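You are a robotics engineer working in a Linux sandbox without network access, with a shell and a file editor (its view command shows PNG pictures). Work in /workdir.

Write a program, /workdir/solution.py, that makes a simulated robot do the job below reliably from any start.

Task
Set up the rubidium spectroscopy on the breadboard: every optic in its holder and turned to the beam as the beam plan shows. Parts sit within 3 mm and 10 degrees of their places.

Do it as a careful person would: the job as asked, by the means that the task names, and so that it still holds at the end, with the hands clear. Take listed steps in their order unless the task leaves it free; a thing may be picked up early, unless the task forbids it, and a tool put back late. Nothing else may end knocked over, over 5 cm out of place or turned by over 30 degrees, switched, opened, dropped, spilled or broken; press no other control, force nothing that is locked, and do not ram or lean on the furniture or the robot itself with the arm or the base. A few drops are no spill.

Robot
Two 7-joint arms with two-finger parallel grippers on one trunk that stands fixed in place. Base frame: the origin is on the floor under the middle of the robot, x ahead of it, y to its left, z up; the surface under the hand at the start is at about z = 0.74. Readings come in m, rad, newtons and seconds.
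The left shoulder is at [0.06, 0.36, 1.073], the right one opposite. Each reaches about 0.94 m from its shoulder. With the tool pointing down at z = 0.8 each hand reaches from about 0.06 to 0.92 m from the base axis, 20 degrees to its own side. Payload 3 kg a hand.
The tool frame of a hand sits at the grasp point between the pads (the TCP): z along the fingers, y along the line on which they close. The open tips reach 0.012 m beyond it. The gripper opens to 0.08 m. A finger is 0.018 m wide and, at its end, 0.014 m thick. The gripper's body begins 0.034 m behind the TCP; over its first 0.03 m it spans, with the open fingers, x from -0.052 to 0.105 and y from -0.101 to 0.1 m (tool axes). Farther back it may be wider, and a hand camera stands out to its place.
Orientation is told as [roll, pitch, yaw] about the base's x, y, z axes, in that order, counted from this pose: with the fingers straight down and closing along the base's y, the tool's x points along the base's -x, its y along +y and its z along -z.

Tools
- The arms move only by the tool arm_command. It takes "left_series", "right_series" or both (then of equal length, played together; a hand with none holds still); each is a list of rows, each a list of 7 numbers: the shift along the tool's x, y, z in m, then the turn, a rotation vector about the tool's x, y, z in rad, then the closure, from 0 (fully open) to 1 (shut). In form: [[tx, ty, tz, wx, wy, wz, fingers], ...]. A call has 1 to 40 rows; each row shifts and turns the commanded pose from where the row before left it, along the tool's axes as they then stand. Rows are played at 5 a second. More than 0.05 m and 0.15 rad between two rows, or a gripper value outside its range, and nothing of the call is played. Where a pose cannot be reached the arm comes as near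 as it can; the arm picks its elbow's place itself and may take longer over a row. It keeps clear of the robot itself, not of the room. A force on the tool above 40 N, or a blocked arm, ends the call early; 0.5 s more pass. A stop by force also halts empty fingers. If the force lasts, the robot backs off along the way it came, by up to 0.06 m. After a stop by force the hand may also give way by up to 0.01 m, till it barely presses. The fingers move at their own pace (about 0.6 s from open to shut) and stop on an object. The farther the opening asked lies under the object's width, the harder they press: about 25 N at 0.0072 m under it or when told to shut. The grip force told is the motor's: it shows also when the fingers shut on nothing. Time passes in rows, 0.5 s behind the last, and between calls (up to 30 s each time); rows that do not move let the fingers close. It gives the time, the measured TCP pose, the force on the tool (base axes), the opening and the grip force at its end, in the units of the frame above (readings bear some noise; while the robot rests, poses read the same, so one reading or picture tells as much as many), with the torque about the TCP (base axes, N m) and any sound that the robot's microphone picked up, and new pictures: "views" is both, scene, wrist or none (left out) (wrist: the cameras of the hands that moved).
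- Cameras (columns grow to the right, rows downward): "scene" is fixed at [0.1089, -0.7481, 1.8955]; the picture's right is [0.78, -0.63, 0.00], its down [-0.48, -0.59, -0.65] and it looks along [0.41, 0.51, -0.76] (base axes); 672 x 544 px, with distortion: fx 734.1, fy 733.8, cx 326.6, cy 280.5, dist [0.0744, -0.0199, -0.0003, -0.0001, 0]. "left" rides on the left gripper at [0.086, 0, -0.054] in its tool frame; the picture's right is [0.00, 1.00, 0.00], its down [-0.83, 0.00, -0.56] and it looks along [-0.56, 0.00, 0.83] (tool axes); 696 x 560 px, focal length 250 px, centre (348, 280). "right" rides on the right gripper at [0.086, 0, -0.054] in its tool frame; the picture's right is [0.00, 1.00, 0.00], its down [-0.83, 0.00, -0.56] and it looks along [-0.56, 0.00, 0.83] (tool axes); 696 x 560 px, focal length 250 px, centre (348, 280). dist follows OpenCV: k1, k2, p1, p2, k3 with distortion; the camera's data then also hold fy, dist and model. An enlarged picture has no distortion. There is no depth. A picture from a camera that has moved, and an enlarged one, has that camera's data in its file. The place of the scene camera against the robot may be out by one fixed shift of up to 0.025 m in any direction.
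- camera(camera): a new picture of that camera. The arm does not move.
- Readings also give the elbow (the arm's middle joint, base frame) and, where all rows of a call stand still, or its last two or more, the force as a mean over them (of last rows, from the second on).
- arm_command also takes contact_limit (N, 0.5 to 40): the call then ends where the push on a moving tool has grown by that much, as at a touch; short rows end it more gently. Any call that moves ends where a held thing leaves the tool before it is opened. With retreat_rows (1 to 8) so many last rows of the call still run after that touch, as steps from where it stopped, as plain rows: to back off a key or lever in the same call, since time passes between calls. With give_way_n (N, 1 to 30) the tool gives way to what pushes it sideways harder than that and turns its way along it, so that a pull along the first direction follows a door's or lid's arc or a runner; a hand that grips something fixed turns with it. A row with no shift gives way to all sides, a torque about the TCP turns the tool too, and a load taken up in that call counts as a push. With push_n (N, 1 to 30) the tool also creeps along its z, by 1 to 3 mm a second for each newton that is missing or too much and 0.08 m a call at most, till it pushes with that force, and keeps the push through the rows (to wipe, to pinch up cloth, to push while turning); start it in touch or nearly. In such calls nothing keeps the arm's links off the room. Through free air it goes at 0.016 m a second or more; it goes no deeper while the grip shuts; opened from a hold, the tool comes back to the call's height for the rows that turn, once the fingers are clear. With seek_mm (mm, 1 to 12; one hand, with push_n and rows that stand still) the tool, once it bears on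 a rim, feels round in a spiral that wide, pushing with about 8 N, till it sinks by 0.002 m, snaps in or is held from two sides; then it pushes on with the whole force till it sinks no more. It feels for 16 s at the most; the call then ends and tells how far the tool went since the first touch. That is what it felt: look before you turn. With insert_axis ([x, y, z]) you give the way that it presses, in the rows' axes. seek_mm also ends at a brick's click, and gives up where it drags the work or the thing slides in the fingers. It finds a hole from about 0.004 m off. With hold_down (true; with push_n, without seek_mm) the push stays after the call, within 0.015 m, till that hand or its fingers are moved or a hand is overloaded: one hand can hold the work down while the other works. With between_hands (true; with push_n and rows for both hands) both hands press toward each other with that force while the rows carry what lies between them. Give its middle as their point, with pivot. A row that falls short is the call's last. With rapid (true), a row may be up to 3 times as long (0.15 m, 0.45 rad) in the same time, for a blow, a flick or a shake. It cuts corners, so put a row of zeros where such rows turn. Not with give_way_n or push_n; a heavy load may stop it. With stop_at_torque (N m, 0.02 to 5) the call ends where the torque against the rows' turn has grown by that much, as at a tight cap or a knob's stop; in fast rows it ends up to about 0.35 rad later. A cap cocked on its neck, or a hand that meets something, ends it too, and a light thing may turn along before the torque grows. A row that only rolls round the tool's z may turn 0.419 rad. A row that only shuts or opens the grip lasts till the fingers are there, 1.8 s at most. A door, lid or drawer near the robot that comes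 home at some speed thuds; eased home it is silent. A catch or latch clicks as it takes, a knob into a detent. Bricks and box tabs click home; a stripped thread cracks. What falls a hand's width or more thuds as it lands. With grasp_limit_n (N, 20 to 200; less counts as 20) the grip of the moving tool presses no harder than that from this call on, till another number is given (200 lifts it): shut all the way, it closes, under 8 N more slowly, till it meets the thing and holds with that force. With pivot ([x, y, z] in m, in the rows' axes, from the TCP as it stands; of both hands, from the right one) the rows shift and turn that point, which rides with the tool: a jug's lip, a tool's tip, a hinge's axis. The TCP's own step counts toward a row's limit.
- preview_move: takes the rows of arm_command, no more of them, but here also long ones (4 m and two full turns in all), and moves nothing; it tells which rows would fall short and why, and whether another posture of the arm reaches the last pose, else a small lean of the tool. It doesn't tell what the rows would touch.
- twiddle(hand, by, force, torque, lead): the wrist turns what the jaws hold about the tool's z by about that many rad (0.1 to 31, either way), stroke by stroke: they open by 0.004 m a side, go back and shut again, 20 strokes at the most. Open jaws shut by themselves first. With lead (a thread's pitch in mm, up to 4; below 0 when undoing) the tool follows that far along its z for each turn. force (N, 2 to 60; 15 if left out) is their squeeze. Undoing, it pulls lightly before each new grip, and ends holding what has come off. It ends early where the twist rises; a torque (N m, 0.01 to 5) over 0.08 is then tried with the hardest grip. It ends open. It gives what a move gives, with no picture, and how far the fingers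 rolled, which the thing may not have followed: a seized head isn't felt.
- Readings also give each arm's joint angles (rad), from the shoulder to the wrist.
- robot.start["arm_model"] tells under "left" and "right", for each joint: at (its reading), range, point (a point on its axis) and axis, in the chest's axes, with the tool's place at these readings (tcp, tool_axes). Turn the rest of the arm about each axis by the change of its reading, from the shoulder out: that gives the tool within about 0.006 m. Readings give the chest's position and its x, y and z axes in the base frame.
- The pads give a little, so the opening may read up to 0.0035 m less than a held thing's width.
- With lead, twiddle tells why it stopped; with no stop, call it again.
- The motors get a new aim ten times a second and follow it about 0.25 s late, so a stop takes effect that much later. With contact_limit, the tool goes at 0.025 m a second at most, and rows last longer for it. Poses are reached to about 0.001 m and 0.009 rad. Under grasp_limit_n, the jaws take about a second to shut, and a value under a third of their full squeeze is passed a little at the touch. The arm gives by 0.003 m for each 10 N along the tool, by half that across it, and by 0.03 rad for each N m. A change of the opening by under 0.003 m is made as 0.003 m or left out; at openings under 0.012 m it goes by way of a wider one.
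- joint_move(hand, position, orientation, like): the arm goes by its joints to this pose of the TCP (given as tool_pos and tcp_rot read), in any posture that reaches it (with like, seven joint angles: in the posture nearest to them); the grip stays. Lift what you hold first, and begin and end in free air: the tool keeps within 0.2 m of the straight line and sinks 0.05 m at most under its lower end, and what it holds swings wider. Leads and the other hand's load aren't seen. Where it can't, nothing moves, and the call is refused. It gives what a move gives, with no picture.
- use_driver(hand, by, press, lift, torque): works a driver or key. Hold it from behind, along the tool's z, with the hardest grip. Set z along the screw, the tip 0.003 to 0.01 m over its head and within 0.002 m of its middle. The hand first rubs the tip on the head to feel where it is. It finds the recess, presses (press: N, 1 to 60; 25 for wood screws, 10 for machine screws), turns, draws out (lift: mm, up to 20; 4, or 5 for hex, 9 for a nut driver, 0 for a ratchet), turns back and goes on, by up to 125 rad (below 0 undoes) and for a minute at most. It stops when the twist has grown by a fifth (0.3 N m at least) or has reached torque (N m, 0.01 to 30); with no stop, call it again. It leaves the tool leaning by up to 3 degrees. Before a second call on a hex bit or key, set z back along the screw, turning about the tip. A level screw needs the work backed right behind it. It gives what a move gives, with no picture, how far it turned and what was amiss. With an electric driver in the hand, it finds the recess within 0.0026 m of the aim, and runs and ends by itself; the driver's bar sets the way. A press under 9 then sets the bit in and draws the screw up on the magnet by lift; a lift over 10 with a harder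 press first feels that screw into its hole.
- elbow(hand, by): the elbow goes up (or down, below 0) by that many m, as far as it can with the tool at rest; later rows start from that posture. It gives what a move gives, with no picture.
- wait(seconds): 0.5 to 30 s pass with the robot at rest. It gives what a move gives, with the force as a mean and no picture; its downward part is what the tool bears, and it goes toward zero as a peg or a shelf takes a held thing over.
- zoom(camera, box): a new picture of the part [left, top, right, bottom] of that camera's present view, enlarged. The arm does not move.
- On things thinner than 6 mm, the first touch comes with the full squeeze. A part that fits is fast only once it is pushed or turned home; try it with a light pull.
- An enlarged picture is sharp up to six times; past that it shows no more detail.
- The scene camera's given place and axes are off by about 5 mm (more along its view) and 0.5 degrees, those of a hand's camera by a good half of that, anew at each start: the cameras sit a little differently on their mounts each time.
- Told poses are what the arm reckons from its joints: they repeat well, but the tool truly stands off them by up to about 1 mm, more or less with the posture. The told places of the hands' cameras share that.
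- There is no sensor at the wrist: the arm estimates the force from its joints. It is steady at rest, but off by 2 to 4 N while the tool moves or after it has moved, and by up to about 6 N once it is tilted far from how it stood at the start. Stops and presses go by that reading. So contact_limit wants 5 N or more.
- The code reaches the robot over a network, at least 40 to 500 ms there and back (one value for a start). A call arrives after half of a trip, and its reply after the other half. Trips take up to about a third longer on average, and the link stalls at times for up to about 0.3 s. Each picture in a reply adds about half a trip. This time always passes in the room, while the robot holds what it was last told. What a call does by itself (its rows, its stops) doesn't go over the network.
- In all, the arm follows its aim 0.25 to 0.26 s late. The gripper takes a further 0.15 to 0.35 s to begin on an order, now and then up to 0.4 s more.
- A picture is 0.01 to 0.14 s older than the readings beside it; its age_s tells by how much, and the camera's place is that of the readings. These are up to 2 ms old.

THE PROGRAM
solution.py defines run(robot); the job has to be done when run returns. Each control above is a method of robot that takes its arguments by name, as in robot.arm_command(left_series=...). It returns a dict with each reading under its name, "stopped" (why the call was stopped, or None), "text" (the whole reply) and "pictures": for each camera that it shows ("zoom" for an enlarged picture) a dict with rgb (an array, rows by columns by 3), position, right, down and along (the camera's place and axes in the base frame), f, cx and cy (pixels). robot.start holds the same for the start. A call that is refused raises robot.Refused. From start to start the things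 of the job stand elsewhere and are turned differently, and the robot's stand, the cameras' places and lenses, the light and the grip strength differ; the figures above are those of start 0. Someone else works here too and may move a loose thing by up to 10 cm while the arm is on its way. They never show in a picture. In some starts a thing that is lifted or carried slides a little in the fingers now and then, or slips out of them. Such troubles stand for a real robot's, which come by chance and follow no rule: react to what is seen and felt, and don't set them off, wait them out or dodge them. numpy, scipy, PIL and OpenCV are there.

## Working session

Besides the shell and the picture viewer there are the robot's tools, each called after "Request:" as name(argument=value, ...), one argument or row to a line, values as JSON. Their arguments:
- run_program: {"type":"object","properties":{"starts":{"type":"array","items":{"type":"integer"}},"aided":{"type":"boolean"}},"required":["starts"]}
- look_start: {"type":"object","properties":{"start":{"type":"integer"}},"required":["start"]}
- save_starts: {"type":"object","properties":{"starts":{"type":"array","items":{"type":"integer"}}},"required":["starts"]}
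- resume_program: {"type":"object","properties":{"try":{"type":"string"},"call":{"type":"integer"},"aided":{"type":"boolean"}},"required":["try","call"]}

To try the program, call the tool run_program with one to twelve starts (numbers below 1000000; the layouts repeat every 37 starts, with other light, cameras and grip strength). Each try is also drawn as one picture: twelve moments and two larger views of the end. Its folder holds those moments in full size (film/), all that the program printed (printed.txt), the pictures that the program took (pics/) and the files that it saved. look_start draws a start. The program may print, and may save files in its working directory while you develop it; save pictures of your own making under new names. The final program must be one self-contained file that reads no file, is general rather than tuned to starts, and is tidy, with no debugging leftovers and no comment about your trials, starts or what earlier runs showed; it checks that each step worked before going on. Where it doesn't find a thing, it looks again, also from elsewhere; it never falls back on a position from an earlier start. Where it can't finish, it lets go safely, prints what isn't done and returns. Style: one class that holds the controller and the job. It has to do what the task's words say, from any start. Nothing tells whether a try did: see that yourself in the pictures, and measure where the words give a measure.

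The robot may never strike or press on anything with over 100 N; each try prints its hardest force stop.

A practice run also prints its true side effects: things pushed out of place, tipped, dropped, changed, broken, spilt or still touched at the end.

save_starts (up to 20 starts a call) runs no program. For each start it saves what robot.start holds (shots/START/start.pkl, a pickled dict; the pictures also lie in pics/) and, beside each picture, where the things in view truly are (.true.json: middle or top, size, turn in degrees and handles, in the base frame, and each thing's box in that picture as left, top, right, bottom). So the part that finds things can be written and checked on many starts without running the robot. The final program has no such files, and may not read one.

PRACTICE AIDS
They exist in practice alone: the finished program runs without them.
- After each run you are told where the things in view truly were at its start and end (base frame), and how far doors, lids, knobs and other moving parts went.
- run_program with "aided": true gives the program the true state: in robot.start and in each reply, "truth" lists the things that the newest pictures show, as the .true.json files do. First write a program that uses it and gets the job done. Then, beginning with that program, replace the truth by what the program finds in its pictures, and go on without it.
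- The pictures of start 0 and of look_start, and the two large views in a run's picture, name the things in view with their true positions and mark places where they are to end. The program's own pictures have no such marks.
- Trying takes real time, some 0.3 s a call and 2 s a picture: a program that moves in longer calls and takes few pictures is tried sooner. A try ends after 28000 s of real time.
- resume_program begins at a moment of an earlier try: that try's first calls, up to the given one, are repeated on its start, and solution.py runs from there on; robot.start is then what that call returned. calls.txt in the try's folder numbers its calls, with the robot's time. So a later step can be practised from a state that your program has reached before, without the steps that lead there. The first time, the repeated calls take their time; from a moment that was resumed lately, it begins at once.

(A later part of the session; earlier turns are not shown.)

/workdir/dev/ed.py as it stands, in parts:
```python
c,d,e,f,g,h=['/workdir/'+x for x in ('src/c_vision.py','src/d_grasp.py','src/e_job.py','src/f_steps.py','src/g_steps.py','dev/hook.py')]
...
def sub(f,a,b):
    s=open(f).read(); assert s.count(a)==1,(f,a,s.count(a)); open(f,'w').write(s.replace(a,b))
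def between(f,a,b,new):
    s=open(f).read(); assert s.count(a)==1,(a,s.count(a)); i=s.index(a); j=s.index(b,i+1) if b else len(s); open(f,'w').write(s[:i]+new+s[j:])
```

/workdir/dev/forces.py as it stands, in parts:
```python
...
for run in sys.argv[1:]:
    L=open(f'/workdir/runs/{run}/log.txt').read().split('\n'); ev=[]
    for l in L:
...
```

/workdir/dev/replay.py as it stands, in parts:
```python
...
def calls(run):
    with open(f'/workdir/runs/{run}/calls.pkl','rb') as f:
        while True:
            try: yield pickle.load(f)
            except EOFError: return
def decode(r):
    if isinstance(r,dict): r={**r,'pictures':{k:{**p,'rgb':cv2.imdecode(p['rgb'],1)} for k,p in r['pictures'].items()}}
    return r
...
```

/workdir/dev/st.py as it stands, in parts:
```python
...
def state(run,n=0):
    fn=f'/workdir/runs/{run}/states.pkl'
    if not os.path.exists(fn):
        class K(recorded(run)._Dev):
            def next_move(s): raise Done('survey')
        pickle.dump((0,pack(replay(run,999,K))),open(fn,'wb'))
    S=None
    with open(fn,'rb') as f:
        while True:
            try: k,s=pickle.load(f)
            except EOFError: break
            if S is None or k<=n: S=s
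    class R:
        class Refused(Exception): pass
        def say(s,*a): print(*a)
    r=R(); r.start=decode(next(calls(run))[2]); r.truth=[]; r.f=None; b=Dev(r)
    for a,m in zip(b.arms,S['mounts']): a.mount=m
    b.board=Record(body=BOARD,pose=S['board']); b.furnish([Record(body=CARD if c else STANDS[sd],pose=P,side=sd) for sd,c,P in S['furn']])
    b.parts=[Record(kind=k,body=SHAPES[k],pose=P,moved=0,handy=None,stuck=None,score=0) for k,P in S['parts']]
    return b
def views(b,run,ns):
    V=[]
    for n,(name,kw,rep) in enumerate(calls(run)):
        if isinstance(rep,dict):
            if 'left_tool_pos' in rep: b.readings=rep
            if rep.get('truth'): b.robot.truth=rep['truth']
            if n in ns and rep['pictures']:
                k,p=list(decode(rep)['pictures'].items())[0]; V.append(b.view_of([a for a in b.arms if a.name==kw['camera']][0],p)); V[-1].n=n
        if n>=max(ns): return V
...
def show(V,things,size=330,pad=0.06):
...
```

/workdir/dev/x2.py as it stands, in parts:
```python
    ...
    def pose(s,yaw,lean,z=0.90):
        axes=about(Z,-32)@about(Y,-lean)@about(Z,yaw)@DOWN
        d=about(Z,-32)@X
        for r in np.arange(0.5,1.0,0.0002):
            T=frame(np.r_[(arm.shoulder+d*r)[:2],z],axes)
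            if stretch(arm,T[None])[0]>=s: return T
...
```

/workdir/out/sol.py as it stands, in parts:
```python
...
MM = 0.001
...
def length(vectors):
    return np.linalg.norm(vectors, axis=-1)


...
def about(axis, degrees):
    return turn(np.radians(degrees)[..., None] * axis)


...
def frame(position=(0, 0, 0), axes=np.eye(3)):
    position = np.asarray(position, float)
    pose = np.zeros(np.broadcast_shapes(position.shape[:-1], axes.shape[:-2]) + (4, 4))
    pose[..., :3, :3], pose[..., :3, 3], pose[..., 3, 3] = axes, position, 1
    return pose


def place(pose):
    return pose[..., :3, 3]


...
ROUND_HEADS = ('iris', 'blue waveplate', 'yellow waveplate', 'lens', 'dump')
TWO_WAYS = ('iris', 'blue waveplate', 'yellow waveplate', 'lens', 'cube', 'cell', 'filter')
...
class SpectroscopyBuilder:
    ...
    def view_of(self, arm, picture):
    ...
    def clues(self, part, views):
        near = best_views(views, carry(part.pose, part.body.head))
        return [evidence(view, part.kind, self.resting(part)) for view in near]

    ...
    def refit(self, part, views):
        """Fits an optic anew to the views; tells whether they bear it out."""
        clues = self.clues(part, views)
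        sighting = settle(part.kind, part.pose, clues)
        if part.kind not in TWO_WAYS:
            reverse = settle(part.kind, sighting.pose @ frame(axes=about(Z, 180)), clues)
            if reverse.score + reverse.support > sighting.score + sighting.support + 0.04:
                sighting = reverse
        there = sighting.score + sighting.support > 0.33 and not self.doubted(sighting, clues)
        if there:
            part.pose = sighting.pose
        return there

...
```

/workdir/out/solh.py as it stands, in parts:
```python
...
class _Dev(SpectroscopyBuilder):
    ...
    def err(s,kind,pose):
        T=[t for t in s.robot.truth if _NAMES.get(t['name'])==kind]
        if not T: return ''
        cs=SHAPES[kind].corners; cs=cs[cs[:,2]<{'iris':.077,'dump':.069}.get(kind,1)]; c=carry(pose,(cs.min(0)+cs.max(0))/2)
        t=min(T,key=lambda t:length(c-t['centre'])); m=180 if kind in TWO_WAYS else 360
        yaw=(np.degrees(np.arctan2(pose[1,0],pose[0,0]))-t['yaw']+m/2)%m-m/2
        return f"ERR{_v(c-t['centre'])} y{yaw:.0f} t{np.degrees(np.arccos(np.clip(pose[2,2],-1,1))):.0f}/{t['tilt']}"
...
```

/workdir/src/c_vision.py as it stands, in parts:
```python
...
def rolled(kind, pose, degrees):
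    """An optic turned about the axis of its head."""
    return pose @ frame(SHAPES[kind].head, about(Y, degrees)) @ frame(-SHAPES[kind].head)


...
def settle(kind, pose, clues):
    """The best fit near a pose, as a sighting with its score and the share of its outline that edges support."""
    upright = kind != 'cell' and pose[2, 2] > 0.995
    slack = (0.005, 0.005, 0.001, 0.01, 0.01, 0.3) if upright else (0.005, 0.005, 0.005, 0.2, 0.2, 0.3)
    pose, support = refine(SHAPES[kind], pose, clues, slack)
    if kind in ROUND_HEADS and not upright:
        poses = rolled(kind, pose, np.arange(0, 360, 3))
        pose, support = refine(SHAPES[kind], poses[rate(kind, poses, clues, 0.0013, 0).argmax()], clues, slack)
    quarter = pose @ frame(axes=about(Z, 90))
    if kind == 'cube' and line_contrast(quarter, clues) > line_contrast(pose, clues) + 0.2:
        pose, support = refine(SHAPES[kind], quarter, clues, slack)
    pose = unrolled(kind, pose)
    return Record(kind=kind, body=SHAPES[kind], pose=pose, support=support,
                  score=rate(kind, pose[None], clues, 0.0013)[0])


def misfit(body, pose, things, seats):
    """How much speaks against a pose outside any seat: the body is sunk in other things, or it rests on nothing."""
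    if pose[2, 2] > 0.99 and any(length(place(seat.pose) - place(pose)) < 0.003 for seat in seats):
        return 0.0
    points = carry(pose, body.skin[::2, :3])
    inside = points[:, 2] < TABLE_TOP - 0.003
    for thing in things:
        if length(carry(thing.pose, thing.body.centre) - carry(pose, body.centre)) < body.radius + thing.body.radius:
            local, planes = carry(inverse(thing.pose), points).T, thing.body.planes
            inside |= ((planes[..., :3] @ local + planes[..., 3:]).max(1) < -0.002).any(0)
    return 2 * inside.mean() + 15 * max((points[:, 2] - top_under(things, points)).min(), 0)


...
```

```bash
cd /workdir && awk -F'[[ ]' '$2>=612 && $2<=860' runs/021_start41/log.txt | grep -v "route\|STOPPED.*sank" | cut -c1-150
```

```text
[612 1374s 1977r]   LET GO mirror gap0.0 (608.4 -61.5 854.8)
[614 1378s 1979r]   LOOK AGAIN ['(607.9 -61.8 753.0)'] False
[623 1397s 2022r]    now mirror (681.4 -36.0 771.6) up0.02 s0.51 new ERR(22.4 32.0 -1.5) y-177 t89/90
[623 1397s 2047r] MOVE mirror>socket right c0.1 w38 g53 lean0/0 from(686.3 -74.5 758.9) t25
[625 1422s 2066r]   meas 1 shift (0.1 0.2 -0.1) ERR(1.3 1.7 -0.1) y-0 t0/0 c0.1
[630 1430s 2074r]   meas 2 shift (-0.2 -0.0 0.1) ERR(1.1 1.7 -0.0) y-0 t0/0 c0.1
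[632 1435s 2078r]   grip True gap37.8 F24.1
[635 1441s 2088r]   load s0.66 d (-0.6 0.1 0.1) (-0.2 -0.8 -0.1) gap37.8 ERR(0.7 2.1 0.4) y0 t1/1
[637 1444s 2098r]   load s0.71 d (-0.2 0.1 0.1) (-0.1 0.2 -0.0) gap37.8 ERR(0.2 2.1 0.2) y0 t0/0
[637 1444s 2098r]   seat (-0.2 -0.2 0.0)
[640 1454s 2111r]   SEEK (-0.2 1.8 -18.3) ): it sank and bears again, or is held fro
[641 1455s 2114r]   home (-0.5 1.7 0.1) F [-0.5, -0.9, 0.7]
[642 1455s 2120r]   load s0.73 d (-0.1 0.0 0.0) (0.1 -0.1 -0.2) gap37.8 ERR(0.3 2.3 -0.2) y-0 t0/1
[646 1462s 2128r]   put ERR(0.1 1.1 -0.0) y-0 t0/0
[646 1462s 2166r] MOVE mirror>floor right c7.1 w18 g44 lean36/7 from(681.4 -36.0 771.6) t39
[650 1486s 2182r]   meas 2 shift (0.8 -0.5 2.7) ERR(22.7 31.8 0.3) y180 t90/90 c7.0
[655 1495s 2191r]   meas 3 shift (-0.1 -0.3 -0.4) ERR(22.5 31.5 -0.0) y180 t90/90 c7.0
[657 1502s 2196r]   grip True gap17.6 F23.6
[660 1510s 2210r]   load s0.55 d (-0.3 0.2 0.0) (0.3 0.5 0.3) gap17.6 ERR(3.7 -38.0 0.6) y-173 t89/90
[661 1514s 2215r]   touch (0.5 0.2 1.7) F [-0.2, -0.2, 0.9] stopped in row 2 (right hand): the force
[665 1520s 2222r]   LOOK AGAIN ['(558.9 -327.6 758.9)'] False
[673 1531s 2239r]    now mirror (563.9 -377.7 756.7) up-0.00 s0.51 shifted ERR(2.1 -39.2 -0.8) y-171 t90/90
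[673 1531s 2239r]   put ERR(2.1 -39.2 -0.8) y-171 t90/90
[673 1531s 2245r] MOVE mirror>socket right c0.2 w38 g53 lean0/0 from(605.5 -256.0 750.7) t6
[675 1539s 2252r]   meas 1 shift (0.1 1.2 -0.0) ERR(1.0 1.6 -0.3) y-1 t0/0 c0.2
[680 1546s 2259r]   meas 2 shift (-0.2 -0.1 0.3) ERR(0.8 1.5 -0.0) y-1 t0/0 c0.2
[682 1551s 2264r]   grip True gap38.1 F24.2
[685 1560s 2280r]   load s0.56 d (-0.3 0.1 0.4) (-0.6 -0.5 0.1) gap37.9 ERR(2.0 -1.8 -0.1) y-0 t1/1
[687 1564s 2287r]   load s0.70 d (-0.2 0.2 0.2) (-0.5 -0.0 -0.1) gap37.9 ERR(2.4 -1.2 0.0) y-0 t1/1
[687 1564s 2287r]   seat (-0.2 0.1 0.0)
[690 1572s 2297r]   home (0.7 -0.6 -0.3) F [-1.1, -1.2, 1.3]
[691 1572s 2300r]   load s0.73 d (-0.1 0.0 0.0) (0.2 -0.3 -0.2) gap37.8 ERR(2.0 -0.7 -0.4) y0 t1/1
[695 1579s 2309r]   put ERR(1.8 -0.7 -0.1) y-0 t0/0
[695 1579s 2313r] MOVE mirror>socket right c3.5 w18 g34 lean32/60 from(563.9 -377.7 756.7) t4
[699 1591s 2324r]   meas 2 shift (2.7 0.4 -1.3) ERR(3.7 -38.7 -1.9) y-169 t90/90 c3.5
[704 1600s 2334r]   meas 3 shift (-0.4 0.2 -1.7) ERR(3.2 -38.5 -3.2) y-167 t90/90 c3.5
[706 1606s 2337r]   grip True gap18.6 F24.2
[709 1613s 2349r]   load s0.50 d (-1.0 0.2 -0.3) (0.7 0.3 -0.2) gap17.8 ERR(1.4 4.0 -37.3) y179 t0/179
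[711 1617s 2358r]   load s0.56 d (-0.9 0.1 -0.4) (0.4 0.2 -0.8) gap17.8 ERR(1.4 5.3 -36.5) y179 t1/179
[711 1617s 2358r]   seat (0.3 1.1 0.0)
[714 1626s 2368r]   NOT HOME (-0.0 0.6 -8.3) F [-0.9, -1.5, -1.8]
[715 1626s 2371r]   load s0.60 d (0.4 0.1 -0.0) (0.1 1.1 0.3) gap17.8 ERR(0.2 4.5 -36.1) y179 t1/178
[717 1630s 2379r]   load s0.57 d (-0.5 -0.0 -0.3) (0.2 0.3 -0.5) gap17.8 ERR(0.4 4.0 -35.7) y179 t1/178
[717 1630s 2379r]   seat (0.2 1.4 0.0)
[720 1638s 2389r]   NOT HOME (0.1 -0.2 -7.8) F [0.3, -1.5, -0.1]
[721 1638s 2393r]   load s0.63 d (1.2 -0.0 -0.0) (-0.1 1.5 0.7) gap17.8 ERR(0.6 3.6 -36.5) y179 t2/178
[723 1642s 2402r]   load s0.57 d (-0.7 0.0 -0.5) (0.3 -0.9 -0.7) gap17.8 ERR(0.7 4.1 -35.3) y179 t1/178
[723 1642s 2402r]   seat (0.2 0.9 0.0)
[726 1651s 2412r]   NOT HOME (-0.4 -0.1 -8.5) F [-1.1, -1.5, -0.2]
[727 1651s 2415r]   load s0.64 d (0.9 -0.0 -0.3) (-0.0 -0.0 0.7) gap17.8 ERR(0.1 4.5 -35.9) y178 t1/178
[728 1655s 2419r]   LOWER FAILED
[728 1655s 2419r]   LOOK AGAIN ['(604.7 -255.2 751.0)'] False
[739 1674s 2455r]   load s0.54 d (0.2 -0.1 -0.2) (0.0 -0.4 0.5) gap17.8 ERR(0.3 4.4 -36.0) y179 t1/178
[741 1677s 2461r]   load s0.52 d (0.2 -0.1 -0.1) (-0.0 0.1 0.3) gap17.8 ERR(0.3 3.6 -36.8) y179 t0/179
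[743 1683s 2471r]   load s0.58 d (-0.6 0.0 -0.2) (-0.1 -0.3 -0.0) gap17.8 ERR(0.2 2.8 -35.6) y179 t0/179
[743 1683s 2471r]   seat (0.1 1.3 0.0)
[746 1691s 2481r]   NOT HOME (0.2 -0.4 -8.1) F [-2.4, -2.7, -2.0]
[747 1691s 2484r]   load s0.65 d (0.9 0.1 -0.3) (-0.1 0.5 -0.0) gap17.8 ERR(0.2 2.2 -36.9) y178 t0/179
[749 1695s 2491r]   load s0.59 d (-0.7 -0.0 -0.1) (-0.2 -0.4 0.2) gap17.8 ERR(0.3 3.3 -35.8) y178 t0/179
[749 1695s 2491r]   seat (0.1 1.6 0.1)
[752 1704s 2501r]   NOT HOME (0.7 -0.4 -7.8) F [-2.6, -0.8, -0.7]
[753 1704s 2505r]   load s0.64 d (1.2 0.0 -0.1) (-0.1 0.9 0.1) gap17.8 ERR(0.8 1.8 -37.1) y179 t1/179
[755 1708s 2512r]   load s0.59 d (0.0 0.0 -0.1) (-0.1 0.4 -0.0) gap17.8 ERR(0.4 1.0 -37.2) y179 t2/180
[755 1708s 2512r]   seat (-0.1 1.6 0.0)
[758 1716s 2522r]   NOT HOME (0.1 -0.2 -7.9) F [-0.9, -1.4, -0.3]
[759 1716s 2526r]   load s0.67 d (0.6 0.0 -0.2) (-0.2 0.7 0.0) gap17.8 ERR(0.5 1.4 -38.0) y179 t1/178
[760 1720s 2530r]   LOWER FAILED
[760 1720s 2530r]   LOOK AGAIN ['(679.5 -268.5 751.0)'] True
[800 1791s 2655r] STOCK board (685.8 110.3 753.0) missing [] ['coll55', 'phot37', 'yell39', 'lens41', 'filt34', 'blue40', 'cell47', 'mirr47', 'dump46'
[802 1805s 2672r]   load s0.58 d (0.1 -0.1 -0.1) (-0.2 -0.3 0.2) gap17.8 ERR(0.5 1.9 -37.6) y179 t0/178
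[804 1811s 2683r]   load s0.53 d (-0.4 -0.1 -0.0) (0.2 -0.4 0.1) gap17.8 ERR(30.6 -23.3 -1.9) y163 t89/92
[805 1819s 2692r]   touch (-0.2 -0.2 0.4) F [-0.9, 0.8, 3.6] stopped in row 4 (right hand): the force
[809 1826s 2700r]   LOOK AGAIN ['(842.5 -416.0 758.9)'] False
[817 1839s 2716r]    now mirror (884.0 -446.6 758.6) up0.01 s0.51 shifted ERR(30.2 -22.8 0.2) y-144 t89/90
[817 1839s 2716r]   put ERR(30.2 -22.8 0.2) y-144 t89/90
[817 1839s 2719r] MOVE mirror>HOME right c3.6 w18 g34 lean29/60 from(884.0 -446.6 758.6) t3
[821 1848s 2729r]   meas 2 shift (0.6 -0.4 1.5) ERR(30.6 -23.4 0.8) y115 t91/90 c3.6
[826 1858s 2739r]   meas 3 shift (-0.2 -0.2 -0.3) ERR(30.6 -23.5 0.7) y100 t90/90 c3.6
[828 1864s 2742r]   grip True gap17.8 F24.0
[831 1873s 2759r]   load s0.41 d (-1.2 0.1 -0.2) (0.1 0.6 0.1) gap17.8 ERR(1.0 1.2 -37.8) y180 t1/180
[833 1876s 2766r]   load s0.50 d (-0.3 0.1 0.1) (0.0 -0.3 -0.0) gap17.8 ERR(0.4 1.1 -38.8) y-180 t0/180
[833 1876s 2766r]   seat (0.0 0.0 0.0)
[836 1885s 2777r]   NOT HOME (-0.6 -0.4 -8.8) F [0.3, 1.0, 0.5]
[837 1885s 2780r]   load s0.51 d (-0.1 0.1 0.1) (0.1 -0.2 -0.1) gap17.8 ERR(0.5 1.3 -38.3) y-180 t0/180
[839 1890s 2787r]   load s0.49 d (-0.1 0.0 0.0) (-0.0 -0.3 -0.0) gap17.8 ERR(0.5 1.3 -38.7) y-180 t1/180
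[839 1890s 2788r]   seat (0.0 0.0 0.0)
[842 1898s 2798r]   NOT HOME (-0.6 -0.2 -8.7) F [-1.0, 0.3, 1.9]
[843 1898s 2801r]   load s0.49 d (-0.0 0.0 0.0) (0.1 0.1 -0.0) gap17.8 ERR(0.7 0.6 -38.9) y-180 t0/180
[845 1903s 2807r]   load s0.49 d (-0.0 0.0 0.0) (-0.1 -0.0 -0.1) gap17.8 ERR(0.7 1.0 -39.1) y-180 t0/180
[845 1903s 2807r]   seat (0.0 0.0 0.0)
[848 1911s 2817r]   NOT HOME (0.5 0.1 -8.4) F [0.4, 0.1, 2.3]
[849 1911s 2820r]   load s0.48 d (0.0 0.0 0.0) (0.1 0.1 0.0) gap17.8 ERR(1.0 1.0 -39.3) y-180 t0/179
[850 1916s 2824r]   LOWER FAILED
[850 1916s 2824r]   LOOK AGAIN ['(685.9 -74.7 759.0)'] False
[858 1930s 2847r] STOPPED arm_command stopped in row 8 (right hand): the held thing left the tool; the commanded pose is now the measured one
[858 1930s 2847r] TEXT heard: thud
[858 1930s 2847r]   UNTANGLE right (608.3 -14.4 916.0)
```

```bash
cd /workdir/dev && cat > /tmp/p.py <<'E'
from st import *
run='021_start41'
b=state(run,700); V=views(b,run,list(range(696,704)))
p=[p for p in b.parts if p.kind=='mirror' and p.pose[2,2]<.5][0]
b.parts=[q for q in b.parts]
b2=state(run,623); W=views(b2,run,list(range(615,624))+list(range(647,656)))
q=[p for p in b2.parts if p.kind=='mirror' and p.pose[2,2]<.5][0]
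print([v.n for v in V],[v.n for v in W])
show(W,[(q.body,q.pose)],330,0.07)
os.system('cp /workdir/out/a.png /workdir/out/b.png')
show(V,[(p.body,p.pose)],400,0.07)
E
PYTHONPATH=.:$PYTHONPATH python /tmp/p.py
```

```text
[697, 699] [617, 619, 621, 623, 648, 650, 655]
```

View /workdir/out/b.png

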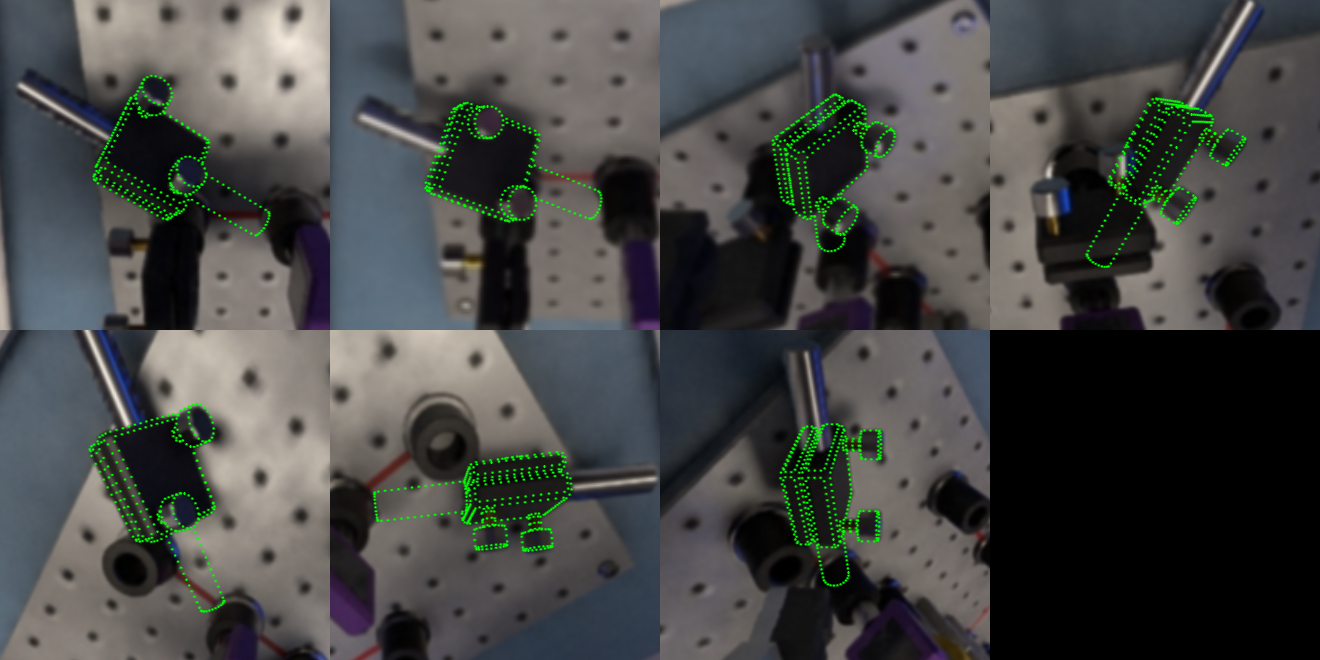

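View /workdir/out/a.png

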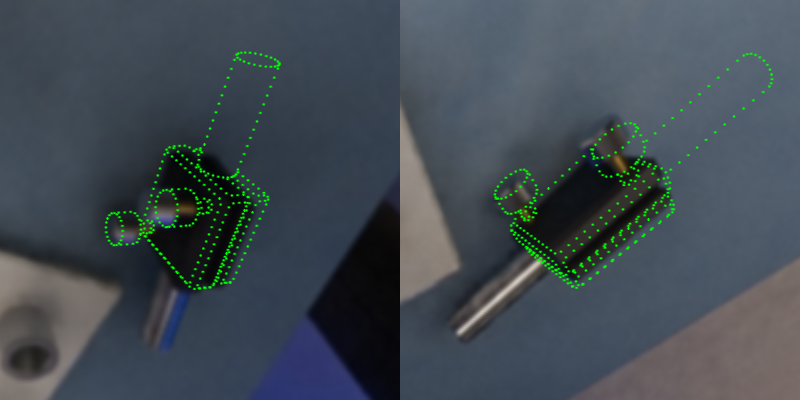

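```bash
cd /workdir/dev && cat ed.py two.sh && cat > /tmp/p.py <<'E'
from ed import *
sub(c,"""    if kind in ROUND_HEADS and not upright:
        poses = rolled(kind, pose, np.arange(0, 360, 3))
""","""    if kind != 'cell' and not upright:
        poses = rolled(kind, pose, np.arange(0, 360, 3 if kind in ROUND_HEADS else 90))
""")
E
PYTHONPATH=.:$PYTHONPATH python /tmp/p.py
cat > t38.py <<'E'
# post direction of lying parts: settle from rolled starts
from st import *
import re
for run in sys.argv[1:]:
    if not os.path.exists(f'/workdir/runs/{run}/states.pkl'): continue
    L=open(f'/workdir/runs/{run}/log.txt').read().split('\n'); jobs=[]
    for i,l in enumerate(L):
        m=re.match(r'\[(\d+) .*MOVE (.*)>\w+ (\w+) .*from\((.*)\)',l)
        if m:
            n=int(m.group(1)); b=state(run,n); at=np.array(m.group(4).split(),float)*MM
            p=min(b.parts,key=lambda p:length(place(p.pose)-at))
            if p.kind!='cell' and p.pose[2,2]<.99 and p.kind not in ROUND_HEADS: jobs.append((n,b,p))
    if not jobs: continue
    for n,(name,kw,rep) in enumerate(calls(run)):
        for n0,b,p in jobs:
            if isinstance(rep,dict) and n0-2<=n<=n0+11:
                if 'left_tool_pos' in rep: b.readings=rep
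                if n>n0 and name=='camera' and len(getattr(b,'V',[]))<3:
                    if rep.get('truth') and not getattr(b,'V',[]): b.robot.truth=rep['truth']
                    k,pic=list(decode(rep)['pictures'].items())[0]; b.V=getattr(b,'V',[])+[b.view_of([a for a in b.arms if a.name==kw['camera']][0],pic)]
            if n==n0+11 and getattr(b,'V',None):
                for V in (b.V[:2],b.V):
                    cl=b.clues(p,V); out=[]
                    for d in (0,90,180,270):
                        s=settle(p.kind,rolled(p.kind,p.pose,d),cl); e=b.err(p.kind,s.pose)
                        v=np.array(e[4:e.index(')')].split(),float); out.append(f'{length(v):4.0f}/{s.score:.2f}')
                    print(run,n0,p.kind,len(cl),*out,flush=True)
                b.V=None
E
./two.sh t38.py $(ls ../runs | grep "^01[3-9]\|^02") 2>&1 | tail -120
```

```text
c,d,e,f,g,h=['/workdir/'+x for x in ('src/c_vision.py','src/d_grasp.py','src/e_job.py','src/f_steps.py','src/g_steps.py','dev/hook.py')]
a_,b_='/workdir/src/a_geometry.py','/workdir/src/b_models.py'
def sub(f,a,b):
    s=open(f).read(); assert s.count(a)==1,(f,a,s.count(a)); open(f,'w').write(s.replace(a,b))
def between(f,a,b,new):
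    s=open(f).read(); assert s.count(a)==1,(a,s.count(a)); i=s.index(a); j=s.index(b,i+1) if b else len(s); open(f,'w').write(s[:i]+new+s[j:])
#!/bin/bash
# two.sh script args... : splits the args over two cores
export OMP_NUM_THREADS=1 OPENBLAS_NUM_THREADS=1; cd /workdir/dev; s=$1; shift; A=(); B=(); i=0
for x in "$@"; do if (( i++ % 2 )); then B+=("$x"); else A+=("$x"); fi; done
python $s "${A[@]}" > /tmp/a.txt 2>&1 &
sleep 4; python $s "${B[@]}" > /tmp/b.txt 2>&1; wait; cat /tmp/a.txt /tmp/b.txt | grep -v "^DONE"
014_start0 373 mirror 2   14/0.35   12/0.36   14/0.35   14/0.33
014_start0 373 mirror 3   15/0.37   11/0.36   15/0.39   13/0.37
014_start0 400 mirror 2    1/0.54    1/0.54    1/0.54    1/0.54
014_start0 400 mirror 3    1/0.55    1/0.55    1/0.55    1/0.55
014_start7 53 filter 2    1/0.41    1/0.40    1/0.40    1/0.40
014_start7 53 filter 3    1/0.43    2/0.43    2/0.43    2/0.43
018_start13 117 mirror 2    1/0.45   27/0.25    1/0.45    1/0.45
018_start13 117 mirror 3    1/0.48   26/0.23    1/0.48    1/0.48
019_start12 30 mirror 2    1/0.48    1/0.48    1/0.48    1/0.48
019_start12 30 mirror 3    1/0.50    1/0.50    1/0.50    1/0.50
019_start12 55 mirror 2    1/0.50    1/0.50    1/0.50    1/0.50
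019_start12 55 mirror 3    2/0.52    2/0.52    2/0.52    2/0.52
019_start6 81 photodiode 2    1/0.40    1/0.40    2/0.39    1/0.40
019_start6 81 photodiode 3    1/0.50    1/0.49    1/0.50    1/0.49
019_start6 131 photodiode 2    1/0.35    1/0.35    1/0.35    1/0.35
019_start6 131 photodiode 3    1/0.48    1/0.48    1/0.48    1/0.48
019_start6 221 mirror 2    2/0.48    2/0.47    2/0.47    2/0.47
019_start6 221 mirror 3    2/0.50    2/0.50    2/0.51    2/0.51
019_start6 242 mirror 2    1/0.47    1/0.47    1/0.47    1/0.47
019_start6 242 mirror 2    1/0.47    1/0.47    1/0.47    1/0.47
019_start6 271 mirror 2    1/0.46    1/0.46    1/0.45   27/0.30
019_start6 271 mirror 3    1/0.43    1/0.44    1/0.43   27/0.32
019_start6 298 mirror 2    2/0.45    2/0.44    2/0.45    1/0.41
019_start6 298 mirror 3    2/0.52    2/0.52    2/0.52    2/0.51
019_start6 326 mirror 2    1/0.48    1/0.48    1/0.48   26/0.32
019_start6 326 mirror 3    1/0.51    1/0.51    1/0.51   26/0.31
019_start6 358 mirror 2    2/0.47    2/0.47    2/0.46    2/0.47
019_start6 358 mirror 3    2/0.50    2/0.50    1/0.50    2/0.50
020_start16 349 mirror 2    0/0.38    0/0.38    0/0.38    0/0.38
020_start16 349 mirror 3    0/0.47    0/0.47    0/0.47    0/0.47
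020_start16 369 mirror 1    0/0.29    1/0.29    2/0.25    0/0.30
020_start16 369 mirror 1    0/0.29    1/0.29    2/0.25    0/0.30
020_start16 442 filter 2   10/0.25   11/0.22   10/0.22   35/0.17
020_start16 442 filter 3   10/0.25   10/0.25   10/0.24   10/0.26
020_start16 610 filter 2    1/0.42    1/0.39    1/0.42    1/0.42
020_start16 610 filter 3    1/0.48    1/0.48    1/0.48    1/0.48
020_start20 114 collimator 2    1/0.54    1/0.54    1/0.54    1/0.54
020_start20 114 collimator 3    1/0.56    1/0.56    1/0.56    1/0.56
020_start20 143 collimator 2    1/0.55   29/0.49    1/0.55   30/0.48
020_start20 143 collimator 3    1/0.56   30/0.47    1/0.56    1/0.56
020_start20 168 mirror 2    1/0.47    1/0.47    1/0.47   28/0.40
020_start20 168 mirror 3    1/0.51    1/0.51    1/0.51   28/0.43
020_start20 195 mirror 2    1/0.45    1/0.45    1/0.45    1/0.45
020_start20 195 mirror 3    2/0.49    2/0.49    2/0.49    2/0.49
021_start37 47 mirror 2    1/0.49    1/0.49    1/0.49    1/0.49
021_start37 47 mirror 3    1/0.53    1/0.53    1/0.53    1/0.53
021_start37 71 mirror 2    2/0.52   28/0.29    2/0.53    2/0.52
021_start37 71 mirror 3    2/0.56   28/0.36    2/0.56    2/0.56
021_start41 217 mirror 2    1/0.48    1/0.48    1/0.48    1/0.48
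021_start41 217 mirror 3    2/0.49    2/0.49    2/0.49    2/0.49
021_start41 245 mirror 2    2/0.34   27/0.15    2/0.34    2/0.34
021_start41 245 mirror 3    2/0.43   27/0.24    2/0.43    2/0.43
021_start41 389 mirror 2    2/0.43    2/0.43    2/0.43    2/0.43
021_start41 389 mirror 3    2/0.46    2/0.46    2/0.46    2/0.46
021_start41 445 mirror 2    1/0.44    1/0.44    1/0.44   27/0.28
021_start41 445 mirror 3    1/0.45    1/0.45    1/0.45   27/0.25
021_start41 646 mirror 2    2/0.53    2/0.53    2/0.53    2/0.53
021_start41 646 mirror 3    2/0.55    2/0.55    2/0.55    2/0.55
021_start41 695 mirror 2    2/0.47    1/0.47    1/0.52    2/0.45
021_start41 695 mirror 3    3/0.36    6/0.36    4/0.38    4/0.38
021_start41 817 mirror 2    1/0.45   27/0.30    1/0.45    1/0.45
021_start41 817 mirror 3    1/0.45   27/0.24    1/0.45    1/0.45
021_start41 894 mirror 2    1/0.57    1/0.57    1/0.57    1/0.57
021_start41 894 mirror 3    1/0.57    1/0.57    1/0.57    1/0.57
021_start41 915 mirror 2    1/0.49    1/0.49    1/0.49    1/0.49
021_start41 915 mirror 3    1/0.56    1/0.55    1/0.56    1/0.56
021_start41 969 mirror 2    1/0.40    1/0.40   38/0.33    1/0.40
021_start41 969 mirror 3    1/0.44    1/0.44   38/0.34    1/0.44
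021_start41 993 mirror 2    1/0.46    1/0.46   38/0.37    1/0.46
021_start41 993 mirror 3    1/0.51    1/0.51   38/0.40    1/0.51
021_start41 1021 mirror 2    1/0.46    1/0.46    1/0.46   27/0.29
021_start41 1021 mirror 3    1/0.49    1/0.49    1/0.49   27/0.27
021_start41 1093 mirror 2    1/0.48    1/0.48    1/0.48    1/0.47
021_start41 1093 mirror 3    0/0.45    0/0.46    0/0.45    0/0.45
021_start46 951 mirror 2    2/0.49    2/0.49    2/0.49    2/0.49
021_start46 951 mirror 3    2/0.52    2/0.52    2/0.52    2/0.52
021_start46 971 mirror 2    2/0.44    2/0.44    2/0.44    2/0.44
021_start46 971 mirror 3    1/0.52    1/0.52    1/0.52    1/0.52
013_start6 91 photodiode 2    1/0.32    1/0.32    1/0.33    1/0.33
013_start6 91 photodiode 3    1/0.48    1/0.48    1/0.48    1/0.48
014_start3 184 photodiode 2    1/0.54    1/0.54    1/0.54    1/0.54
014_start3 184 photodiode 3    1/0.52    1/0.52    1/0.52    1/0.53
016_start12 30 mirror 2    1/0.51    1/0.51    1/0.51    1/0.51
016_start12 30 mirror 3    1/0.51    1/0.51    1/0.51    1/0.51
016_start12 55 mirror 2    2/0.49    2/0.49    2/0.49    2/0.49
016_start12 55 mirror 3    2/0.53    2/0.53    2/0.53    2/0.53
016_start12 77 mirror 2    1/0.45   27/0.32    1/0.45    1/0.45
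016_start12 77 mirror 3    1/0.50   26/0.33    1/0.50    1/0.50
016_start14 30 mirror 2    2/0.51    2/0.50    1/0.50    2/0.50
016_start14 30 mirror 3    1/0.53    1/0.53    1/0.53    1/0.53
016_start14 50 mirror 2    2/0.44    2/0.44    2/0.44    2/0.44
016_start14 50 mirror 3    2/0.47    2/0.47    2/0.47    2/0.47
016_start14 82 mirror 2    2/0.37    1/0.37    2/0.37    2/0.37
016_start14 82 mirror 3    1/0.45    1/0.45    1/0.45    1/0.45
018_start14 72 mirror 2    1/0.52    1/0.52    1/0.52    1/0.52
018_start14 72 mirror 3    1/0.53    1/0.53    1/0.53    1/0.53
018_start14 92 mirror 2    1/0.42    1/0.42    1/0.43    1/0.43
018_start14 92 mirror 3    1/0.46    1/0.46    1/0.46    1/0.46
018_start14 128 mirror 2    1/0.43    1/0.43    1/0.43    1/0.43
018_start14 128 mirror 3    1/0.46    1/0.46    1/0.46    1/0.46
018_start8 180 filter 2    2/0.43    2/0.43    2/0.44    2/0.44
018_start8 180 filter 3    2/0.47    2/0.47    2/0.47    2/0.47
019_start13 287 mirror 2    2/0.50    2/0.50    2/0.50    2/0.51
019_start13 287 mirror 3    2/0.55    2/0.55    2/0.55    2/0.55
019_start8 389 cube 2    1/0.41    1/0.41    1/0.41    1/0.41
019_start8 389 cube 3    1/0.40    1/0.40    1/0.40    1/0.40
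019_start8 408 cube 2    2/0.31    2/0.31    2/0.31    2/0.31
019_start8 408 cube 3    1/0.38    1/0.38    1/0.38    1/0.38
020_start19 140 mirror 2    1/0.54    1/0.54    1/0.54    1/0.54
020_start19 140 mirror 3    2/0.59    2/0.59    2/0.59    2/0.59
020_start19 160 mirror 2    1/0.45    1/0.46    1/0.45    1/0.45
020_start19 160 mirror 3    1/0.49    1/0.49    1/0.49    1/0.49
020_start21 93 mirror 2    1/0.50    1/0.50    1/0.50    1/0.50
020_start21 93 mirror 3    1/0.54    1/0.54    1/0.54    1/0.54
020_start21 149 mirror 2    1/0.51    2/0.50    2/0.47    2/0.50
020_start21 149 mirror 3    3/0.28    4/0.27    4/0.25    3/0.32
021_start44 97 filter 2    1/0.37    1/0.37    1/0.37    1/0.37
021_start44 97 filter 3    1/0.42    1/0.42    1/0.42    1/0.42
021_start44 409 mirror 2    2/0.36    2/0.36    2/0.36    2/0.36
021_start44 409 mirror 3    1/0.45    1/0.45    1/0.45    1/0.45
```

```bash
cd /workdir/dev && cat > /tmp/p.py <<'E'
from ed import *
sub(c,"""def misfit(body""","""def resolve(kind, pose, clues):
    \"\"\"The best fit near a pose or near one that looks much the same: back to front, or with the post elsewhere.\"\"\"
    best = settle(kind, pose, clues)
    poses = [] if kind in TWO_WAYS else [best.pose @ frame(axes=about(Z, 180))]
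    if kind not in ('cell', *ROUND_HEADS) and pose[2, 2] < 0.99:
        poses += list(rolled(kind, pose, [90, 180, 270]))
    for other in (settle(kind, one, clues) for one in poses):
        if other.score + other.support > best.score + best.support + 0.04:
            best = other
    return best


def misfit(body""")
between(e,"""        sighting = settle(part.kind, part.pose, clues)
        if part.kind not in TWO_WAYS:""","        there = sighting.score","""        sighting = resolve(part.kind, part.pose, clues)
""")
E
PYTHONPATH=.:$PYTHONPATH python /tmp/p.py
sed -i 's/s=settle(p.kind,rolled/s=resolve(p.kind,rolled/; s/for V in (b.V\[:2\],b.V)/for V in (b.V[:2],)/' t38.py
time ./two.sh t38.py 021_start41 019_start6 020_start20 021_start37 018_start13 016_start12 020_start16 2>&1 | tail -120
```

```text
021_start41 217 mirror 2    1/0.48    1/0.48    1/0.48    1/0.48
021_start41 245 mirror 2    2/0.34   27/0.15    2/0.34    2/0.34
021_start41 389 mirror 2    2/0.43    2/0.43    2/0.43    2/0.43
021_start41 445 mirror 2    1/0.44    1/0.44    1/0.44   27/0.28
021_start41 646 mirror 2    2/0.53    2/0.53    2/0.53    2/0.53
021_start41 695 mirror 2    1/0.52    1/0.52    1/0.52    1/0.52
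021_start41 817 mirror 2    1/0.45   27/0.30    1/0.45    1/0.45
021_start41 894 mirror 2    1/0.57    1/0.57    1/0.57    1/0.57
021_start41 915 mirror 2    1/0.49    1/0.49    1/0.49    1/0.49
021_start41 969 mirror 2    1/0.40    1/0.40   38/0.33    1/0.40
021_start41 993 mirror 2    1/0.46    1/0.46   38/0.37    1/0.46
021_start41 1021 mirror 2    1/0.46    1/0.46    1/0.46   27/0.29
021_start41 1093 mirror 2    1/0.48    1/0.48    1/0.48    1/0.47
020_start20 114 collimator 2    1/0.54    1/0.54    1/0.54    1/0.54
020_start20 143 collimator 2    1/0.55   29/0.49    1/0.55    1/0.55
020_start20 168 mirror 2    1/0.47    1/0.47    1/0.47   28/0.40
020_start20 195 mirror 2    1/0.45    1/0.45    1/0.45    1/0.45
018_start13 117 mirror 2    1/0.45   27/0.25    1/0.45    1/0.45
020_start16 349 mirror 2    0/0.38    0/0.38    0/0.38    0/0.38
020_start16 369 mirror 1   13/0.29    1/0.29    0/0.30   14/0.29
020_start16 442 filter 2   10/0.25   10/0.25   10/0.25   10/0.25
020_start16 610 filter 2    1/0.42    1/0.39    1/0.42    1/0.42
019_start6 81 photodiode 2    1/0.40    1/0.40    2/0.39    1/0.40
019_start6 131 photodiode 2    1/0.35    1/0.35    1/0.35    1/0.35
019_start6 221 mirror 2    2/0.48    2/0.47    2/0.47    2/0.47
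019_start6 242 mirror 2    1/0.47    1/0.47    1/0.47    1/0.47
019_start6 271 mirror 2    1/0.46    1/0.46    1/0.45   27/0.30
019_start6 298 mirror 2    2/0.45    2/0.44    2/0.45    2/0.45
019_start6 326 mirror 2    1/0.48    1/0.48    1/0.48   26/0.32
019_start6 358 mirror 2    2/0.47    2/0.47    2/0.46    2/0.47
021_start37 47 mirror 2    1/0.49    1/0.49    1/0.49    1/0.49
021_start37 71 mirror 2    2/0.52   28/0.29    2/0.53    2/0.52
016_start12 30 mirror 2    1/0.51    1/0.51    1/0.51    1/0.51
016_start12 55 mirror 2    2/0.49    2/0.49    2/0.49    2/0.49
016_start12 77 mirror 2    1/0.45   27/0.32    1/0.45    1/0.45
real	1m4.485s
user	1m3.326s
sys	0m1.883s
```

```bash
cd /workdir && awk -F'[[ ]' '$2>=53 && $2<=84' runs/021_start41/log.txt | cut -c1-170; echo;  awk -F'[[ ]' '$2>=164 && $2<=223' runs/021_start37/log.txt | cut -c1-170
```

```text
[53 132s 366r]   put ERR(0.6 -0.0 0.4) y0 t0/0
[53 132s 369r] MOVE mirror>socket left c0.1 w38 g53 lean0/0 from(634.2 232.1 753.4) t3
[55 139s 378r]   meas 1 shift (-0.5 -0.4 -0.2) ERR(0.3 0.8 0.2) y1 t0/0 c0.1
[60 146s 387r]   meas 2 shift (0.2 -0.1 -0.2) ERR(0.6 0.8 0.0) y1 t0/0 c0.1
[62 152s 393r]   grip True gap37.8 F24.0
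[62 152s 394r]   route rows27 fall 39 94 52 haz22
[65 160s 414r]   load s0.56 d (-1.1 0.0 -0.1) (-0.1 0.1 0.0) gap37.8 ERR(0.5 0.4 0.0) y1 t0/0
[67 164s 422r]   load s0.66 d (-1.0 0.1 0.4) (-0.3 0.4 -0.1) gap37.8 ERR(0.3 0.7 -0.7) y0 t1/0
[67 164s 422r]   seat (0.1 -0.0 -0.0)
[70 187s 466r]   SEEK (-5.9 -5.4 -17.5) 
[71 189s 469r]   home (-5.6 -3.6 -0.6) F [0.3, -0.9, -1.6]
[72 189s 473r]   load s0.63 d (0.6 -0.1 -0.4) (-0.0 -1.6 0.2) gap37.8 ERR(0.9 -0.2 -1.5) y-0 t1/3
[76 196s 482r]   LOOK AGAIN ['(574.7 470.3 801.9)'] False
[84 206s 500r]    now mirror (571.8 466.9 750.7) up1.00 s0.48 shifted ERR(2.5 -0.1 -0.2) y3 t0/0
[84 206s 500r]    now cube (571.0 393.4 751.0) up1.00 s0.32 shifted ERR(1.0 0.4 0.4) y-0 t0/0
[84 206s 500r]   put ERR(2.5 -0.1 -0.2) y3 t0/0
[84 206s 505r] MOVE mirror>socket right c0.2 w38 g53 lean0/0 from(692.1 -102.4 753.2) t5

[164 336s 679r]   put ERR(-0.4 -0.7 0.0) y-2 t0/0
[164 336s 680r] MOVE mirror>HOME left c0.8 w38 g53 lean0/0 from(594.8 -64.5 753.2) t1
[166 339s 685r]   meas 1 shift (0.0 0.8 -0.1) ERR(-0.1 0.8 0.1) y0 t0/0 c1.1
[171 344s 692r]   meas 2 shift (-0.1 -0.2 0.5) ERR(-0.1 0.7 0.6) y0 t0/0 c0.8
[173 348s 696r]   grip True gap37.4 F27.0
[173 348s 697r]   route rows25 fall 97 97 64 haz36
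[176 357s 713r]   load s0.52 d (-2.6 -0.2 5.3) (-0.0 -1.5 -0.2) gap37.4 ERR(1.0 0.7 -1.4) y0 t1/1
[178 359s 719r]   load s0.70 d (0.1 0.0 -0.3) (-0.0 -0.2 0.0) gap37.4 ERR(0.6 0.9 -0.5) y-0 t0/0
[178 359s 719r]   seat (0.5 0.5 -0.0)
[181 381s 750r]   SEEK (3.0 2.7 -3.7) 
[182 383s 753r]   home (3.5 2.9 18.7) F [-0.5, -1.0, 0.3]
[183 383s 758r]   load s0.55 d (-0.6 -0.1 -0.0) (-0.2 0.0 -0.1) gap37.4 ERR(5.1 3.0 -4.1) y1 t0/7
[185 385s 765r]   load s0.56 d (0.0 -0.2 -0.0) (-0.2 1.1 -0.3) gap37.4 ERR(4.5 2.9 -3.8) y1 t1/7
[185 385s 765r]   seat (0.8 0.2 -0.0)
[188 403s 790r] STOPPED arm_command stopped in row 2 (left hand): it sank and bears again, or is held from two sides; the commanded pose is now the measured one
[188 403s 790r]   SEEK (-4.8 -5.5 -31.5) : it sank and bears again, or is held from
[189 404s 793r]   NOT HOME (-3.7 -5.5 -8.7) F [0.2, -0.8, -0.3]
[190 404s 796r]   load s0.50 d (-0.3 0.1 0.1) (0.1 1.6 0.0) gap37.4 ERR(6.1 5.1 -4.8) y-0 t3/12
[192 408s 802r]   load s0.54 d (0.3 0.0 0.1) (0.2 1.9 0.2) gap37.4 ERR(5.1 3.8 -5.5) y-0 t5/12
[192 408s 802r]   seat (1.0 -0.1 0.0)
[195 421s 820r] STOPPED arm_command stopped in row 2 (left hand): it sank and bears again, or is held from two sides; the commanded pose is now the measured one
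[195 421s 820r]   SEEK (0.9 -4.0 -31.3) : it sank and bears again, or is held from
[196 422s 822r]   NOT HOME (1.2 -4.4 -8.9) F [-1.1, -0.7, -2.2]
[197 422s 827r]   load s0.56 d (-0.4 0.0 0.1) (0.3 1.2 -0.1) gap37.6 ERR(8.2 6.8 -5.1) y0 t3/14
[198 426s 831r]   LOWER FAILED
[198 426s 831r]   LOOK AGAIN ['(729.6 144.3 759.0)'] False
[209 444s 866r]   load s0.50 d (2.4 0.0 7.1) (0.3 1.2 0.0) gap37.2 ERR(2.4 0.7 -2.1) y0 t1/1
[212 448s 877r]   load s0.56 d (0.3 0.0 -0.1) (-0.2 0.1 0.2) gap37.2 ERR(2.5 0.8 -2.5) y0 t0/0
[214 454s 887r]   load s0.67 d (0.4 0.1 -0.4) (-0.2 0.4 0.1) gap37.2 ERR(2.0 -0.1 -1.8) y0 t1/0
[214 454s 887r]   seat (-0.1 -0.2 0.0)
[217 477s 918r]   SEEK (2.7 -2.1 -8.9) 
[218 479s 922r]   home (3.2 -2.3 -5.0) F [-2.2, 0.3, 0.3]
[219 479s 924r]   load s0.54 d (-0.9 -0.0 -0.1) (-0.3 -0.4 -0.1) gap37.2 ERR(2.8 -1.4 -5.9) y-1 t1/3
[223 485s 931r]   put ERR(-1.2 -0.7 -0.0) y-1 t0/0
[223 485s 933r] MOVE mirror>HOME left c0.1 w38 g53 lean0/0 from(546.5 381.4 739.8) t3
```

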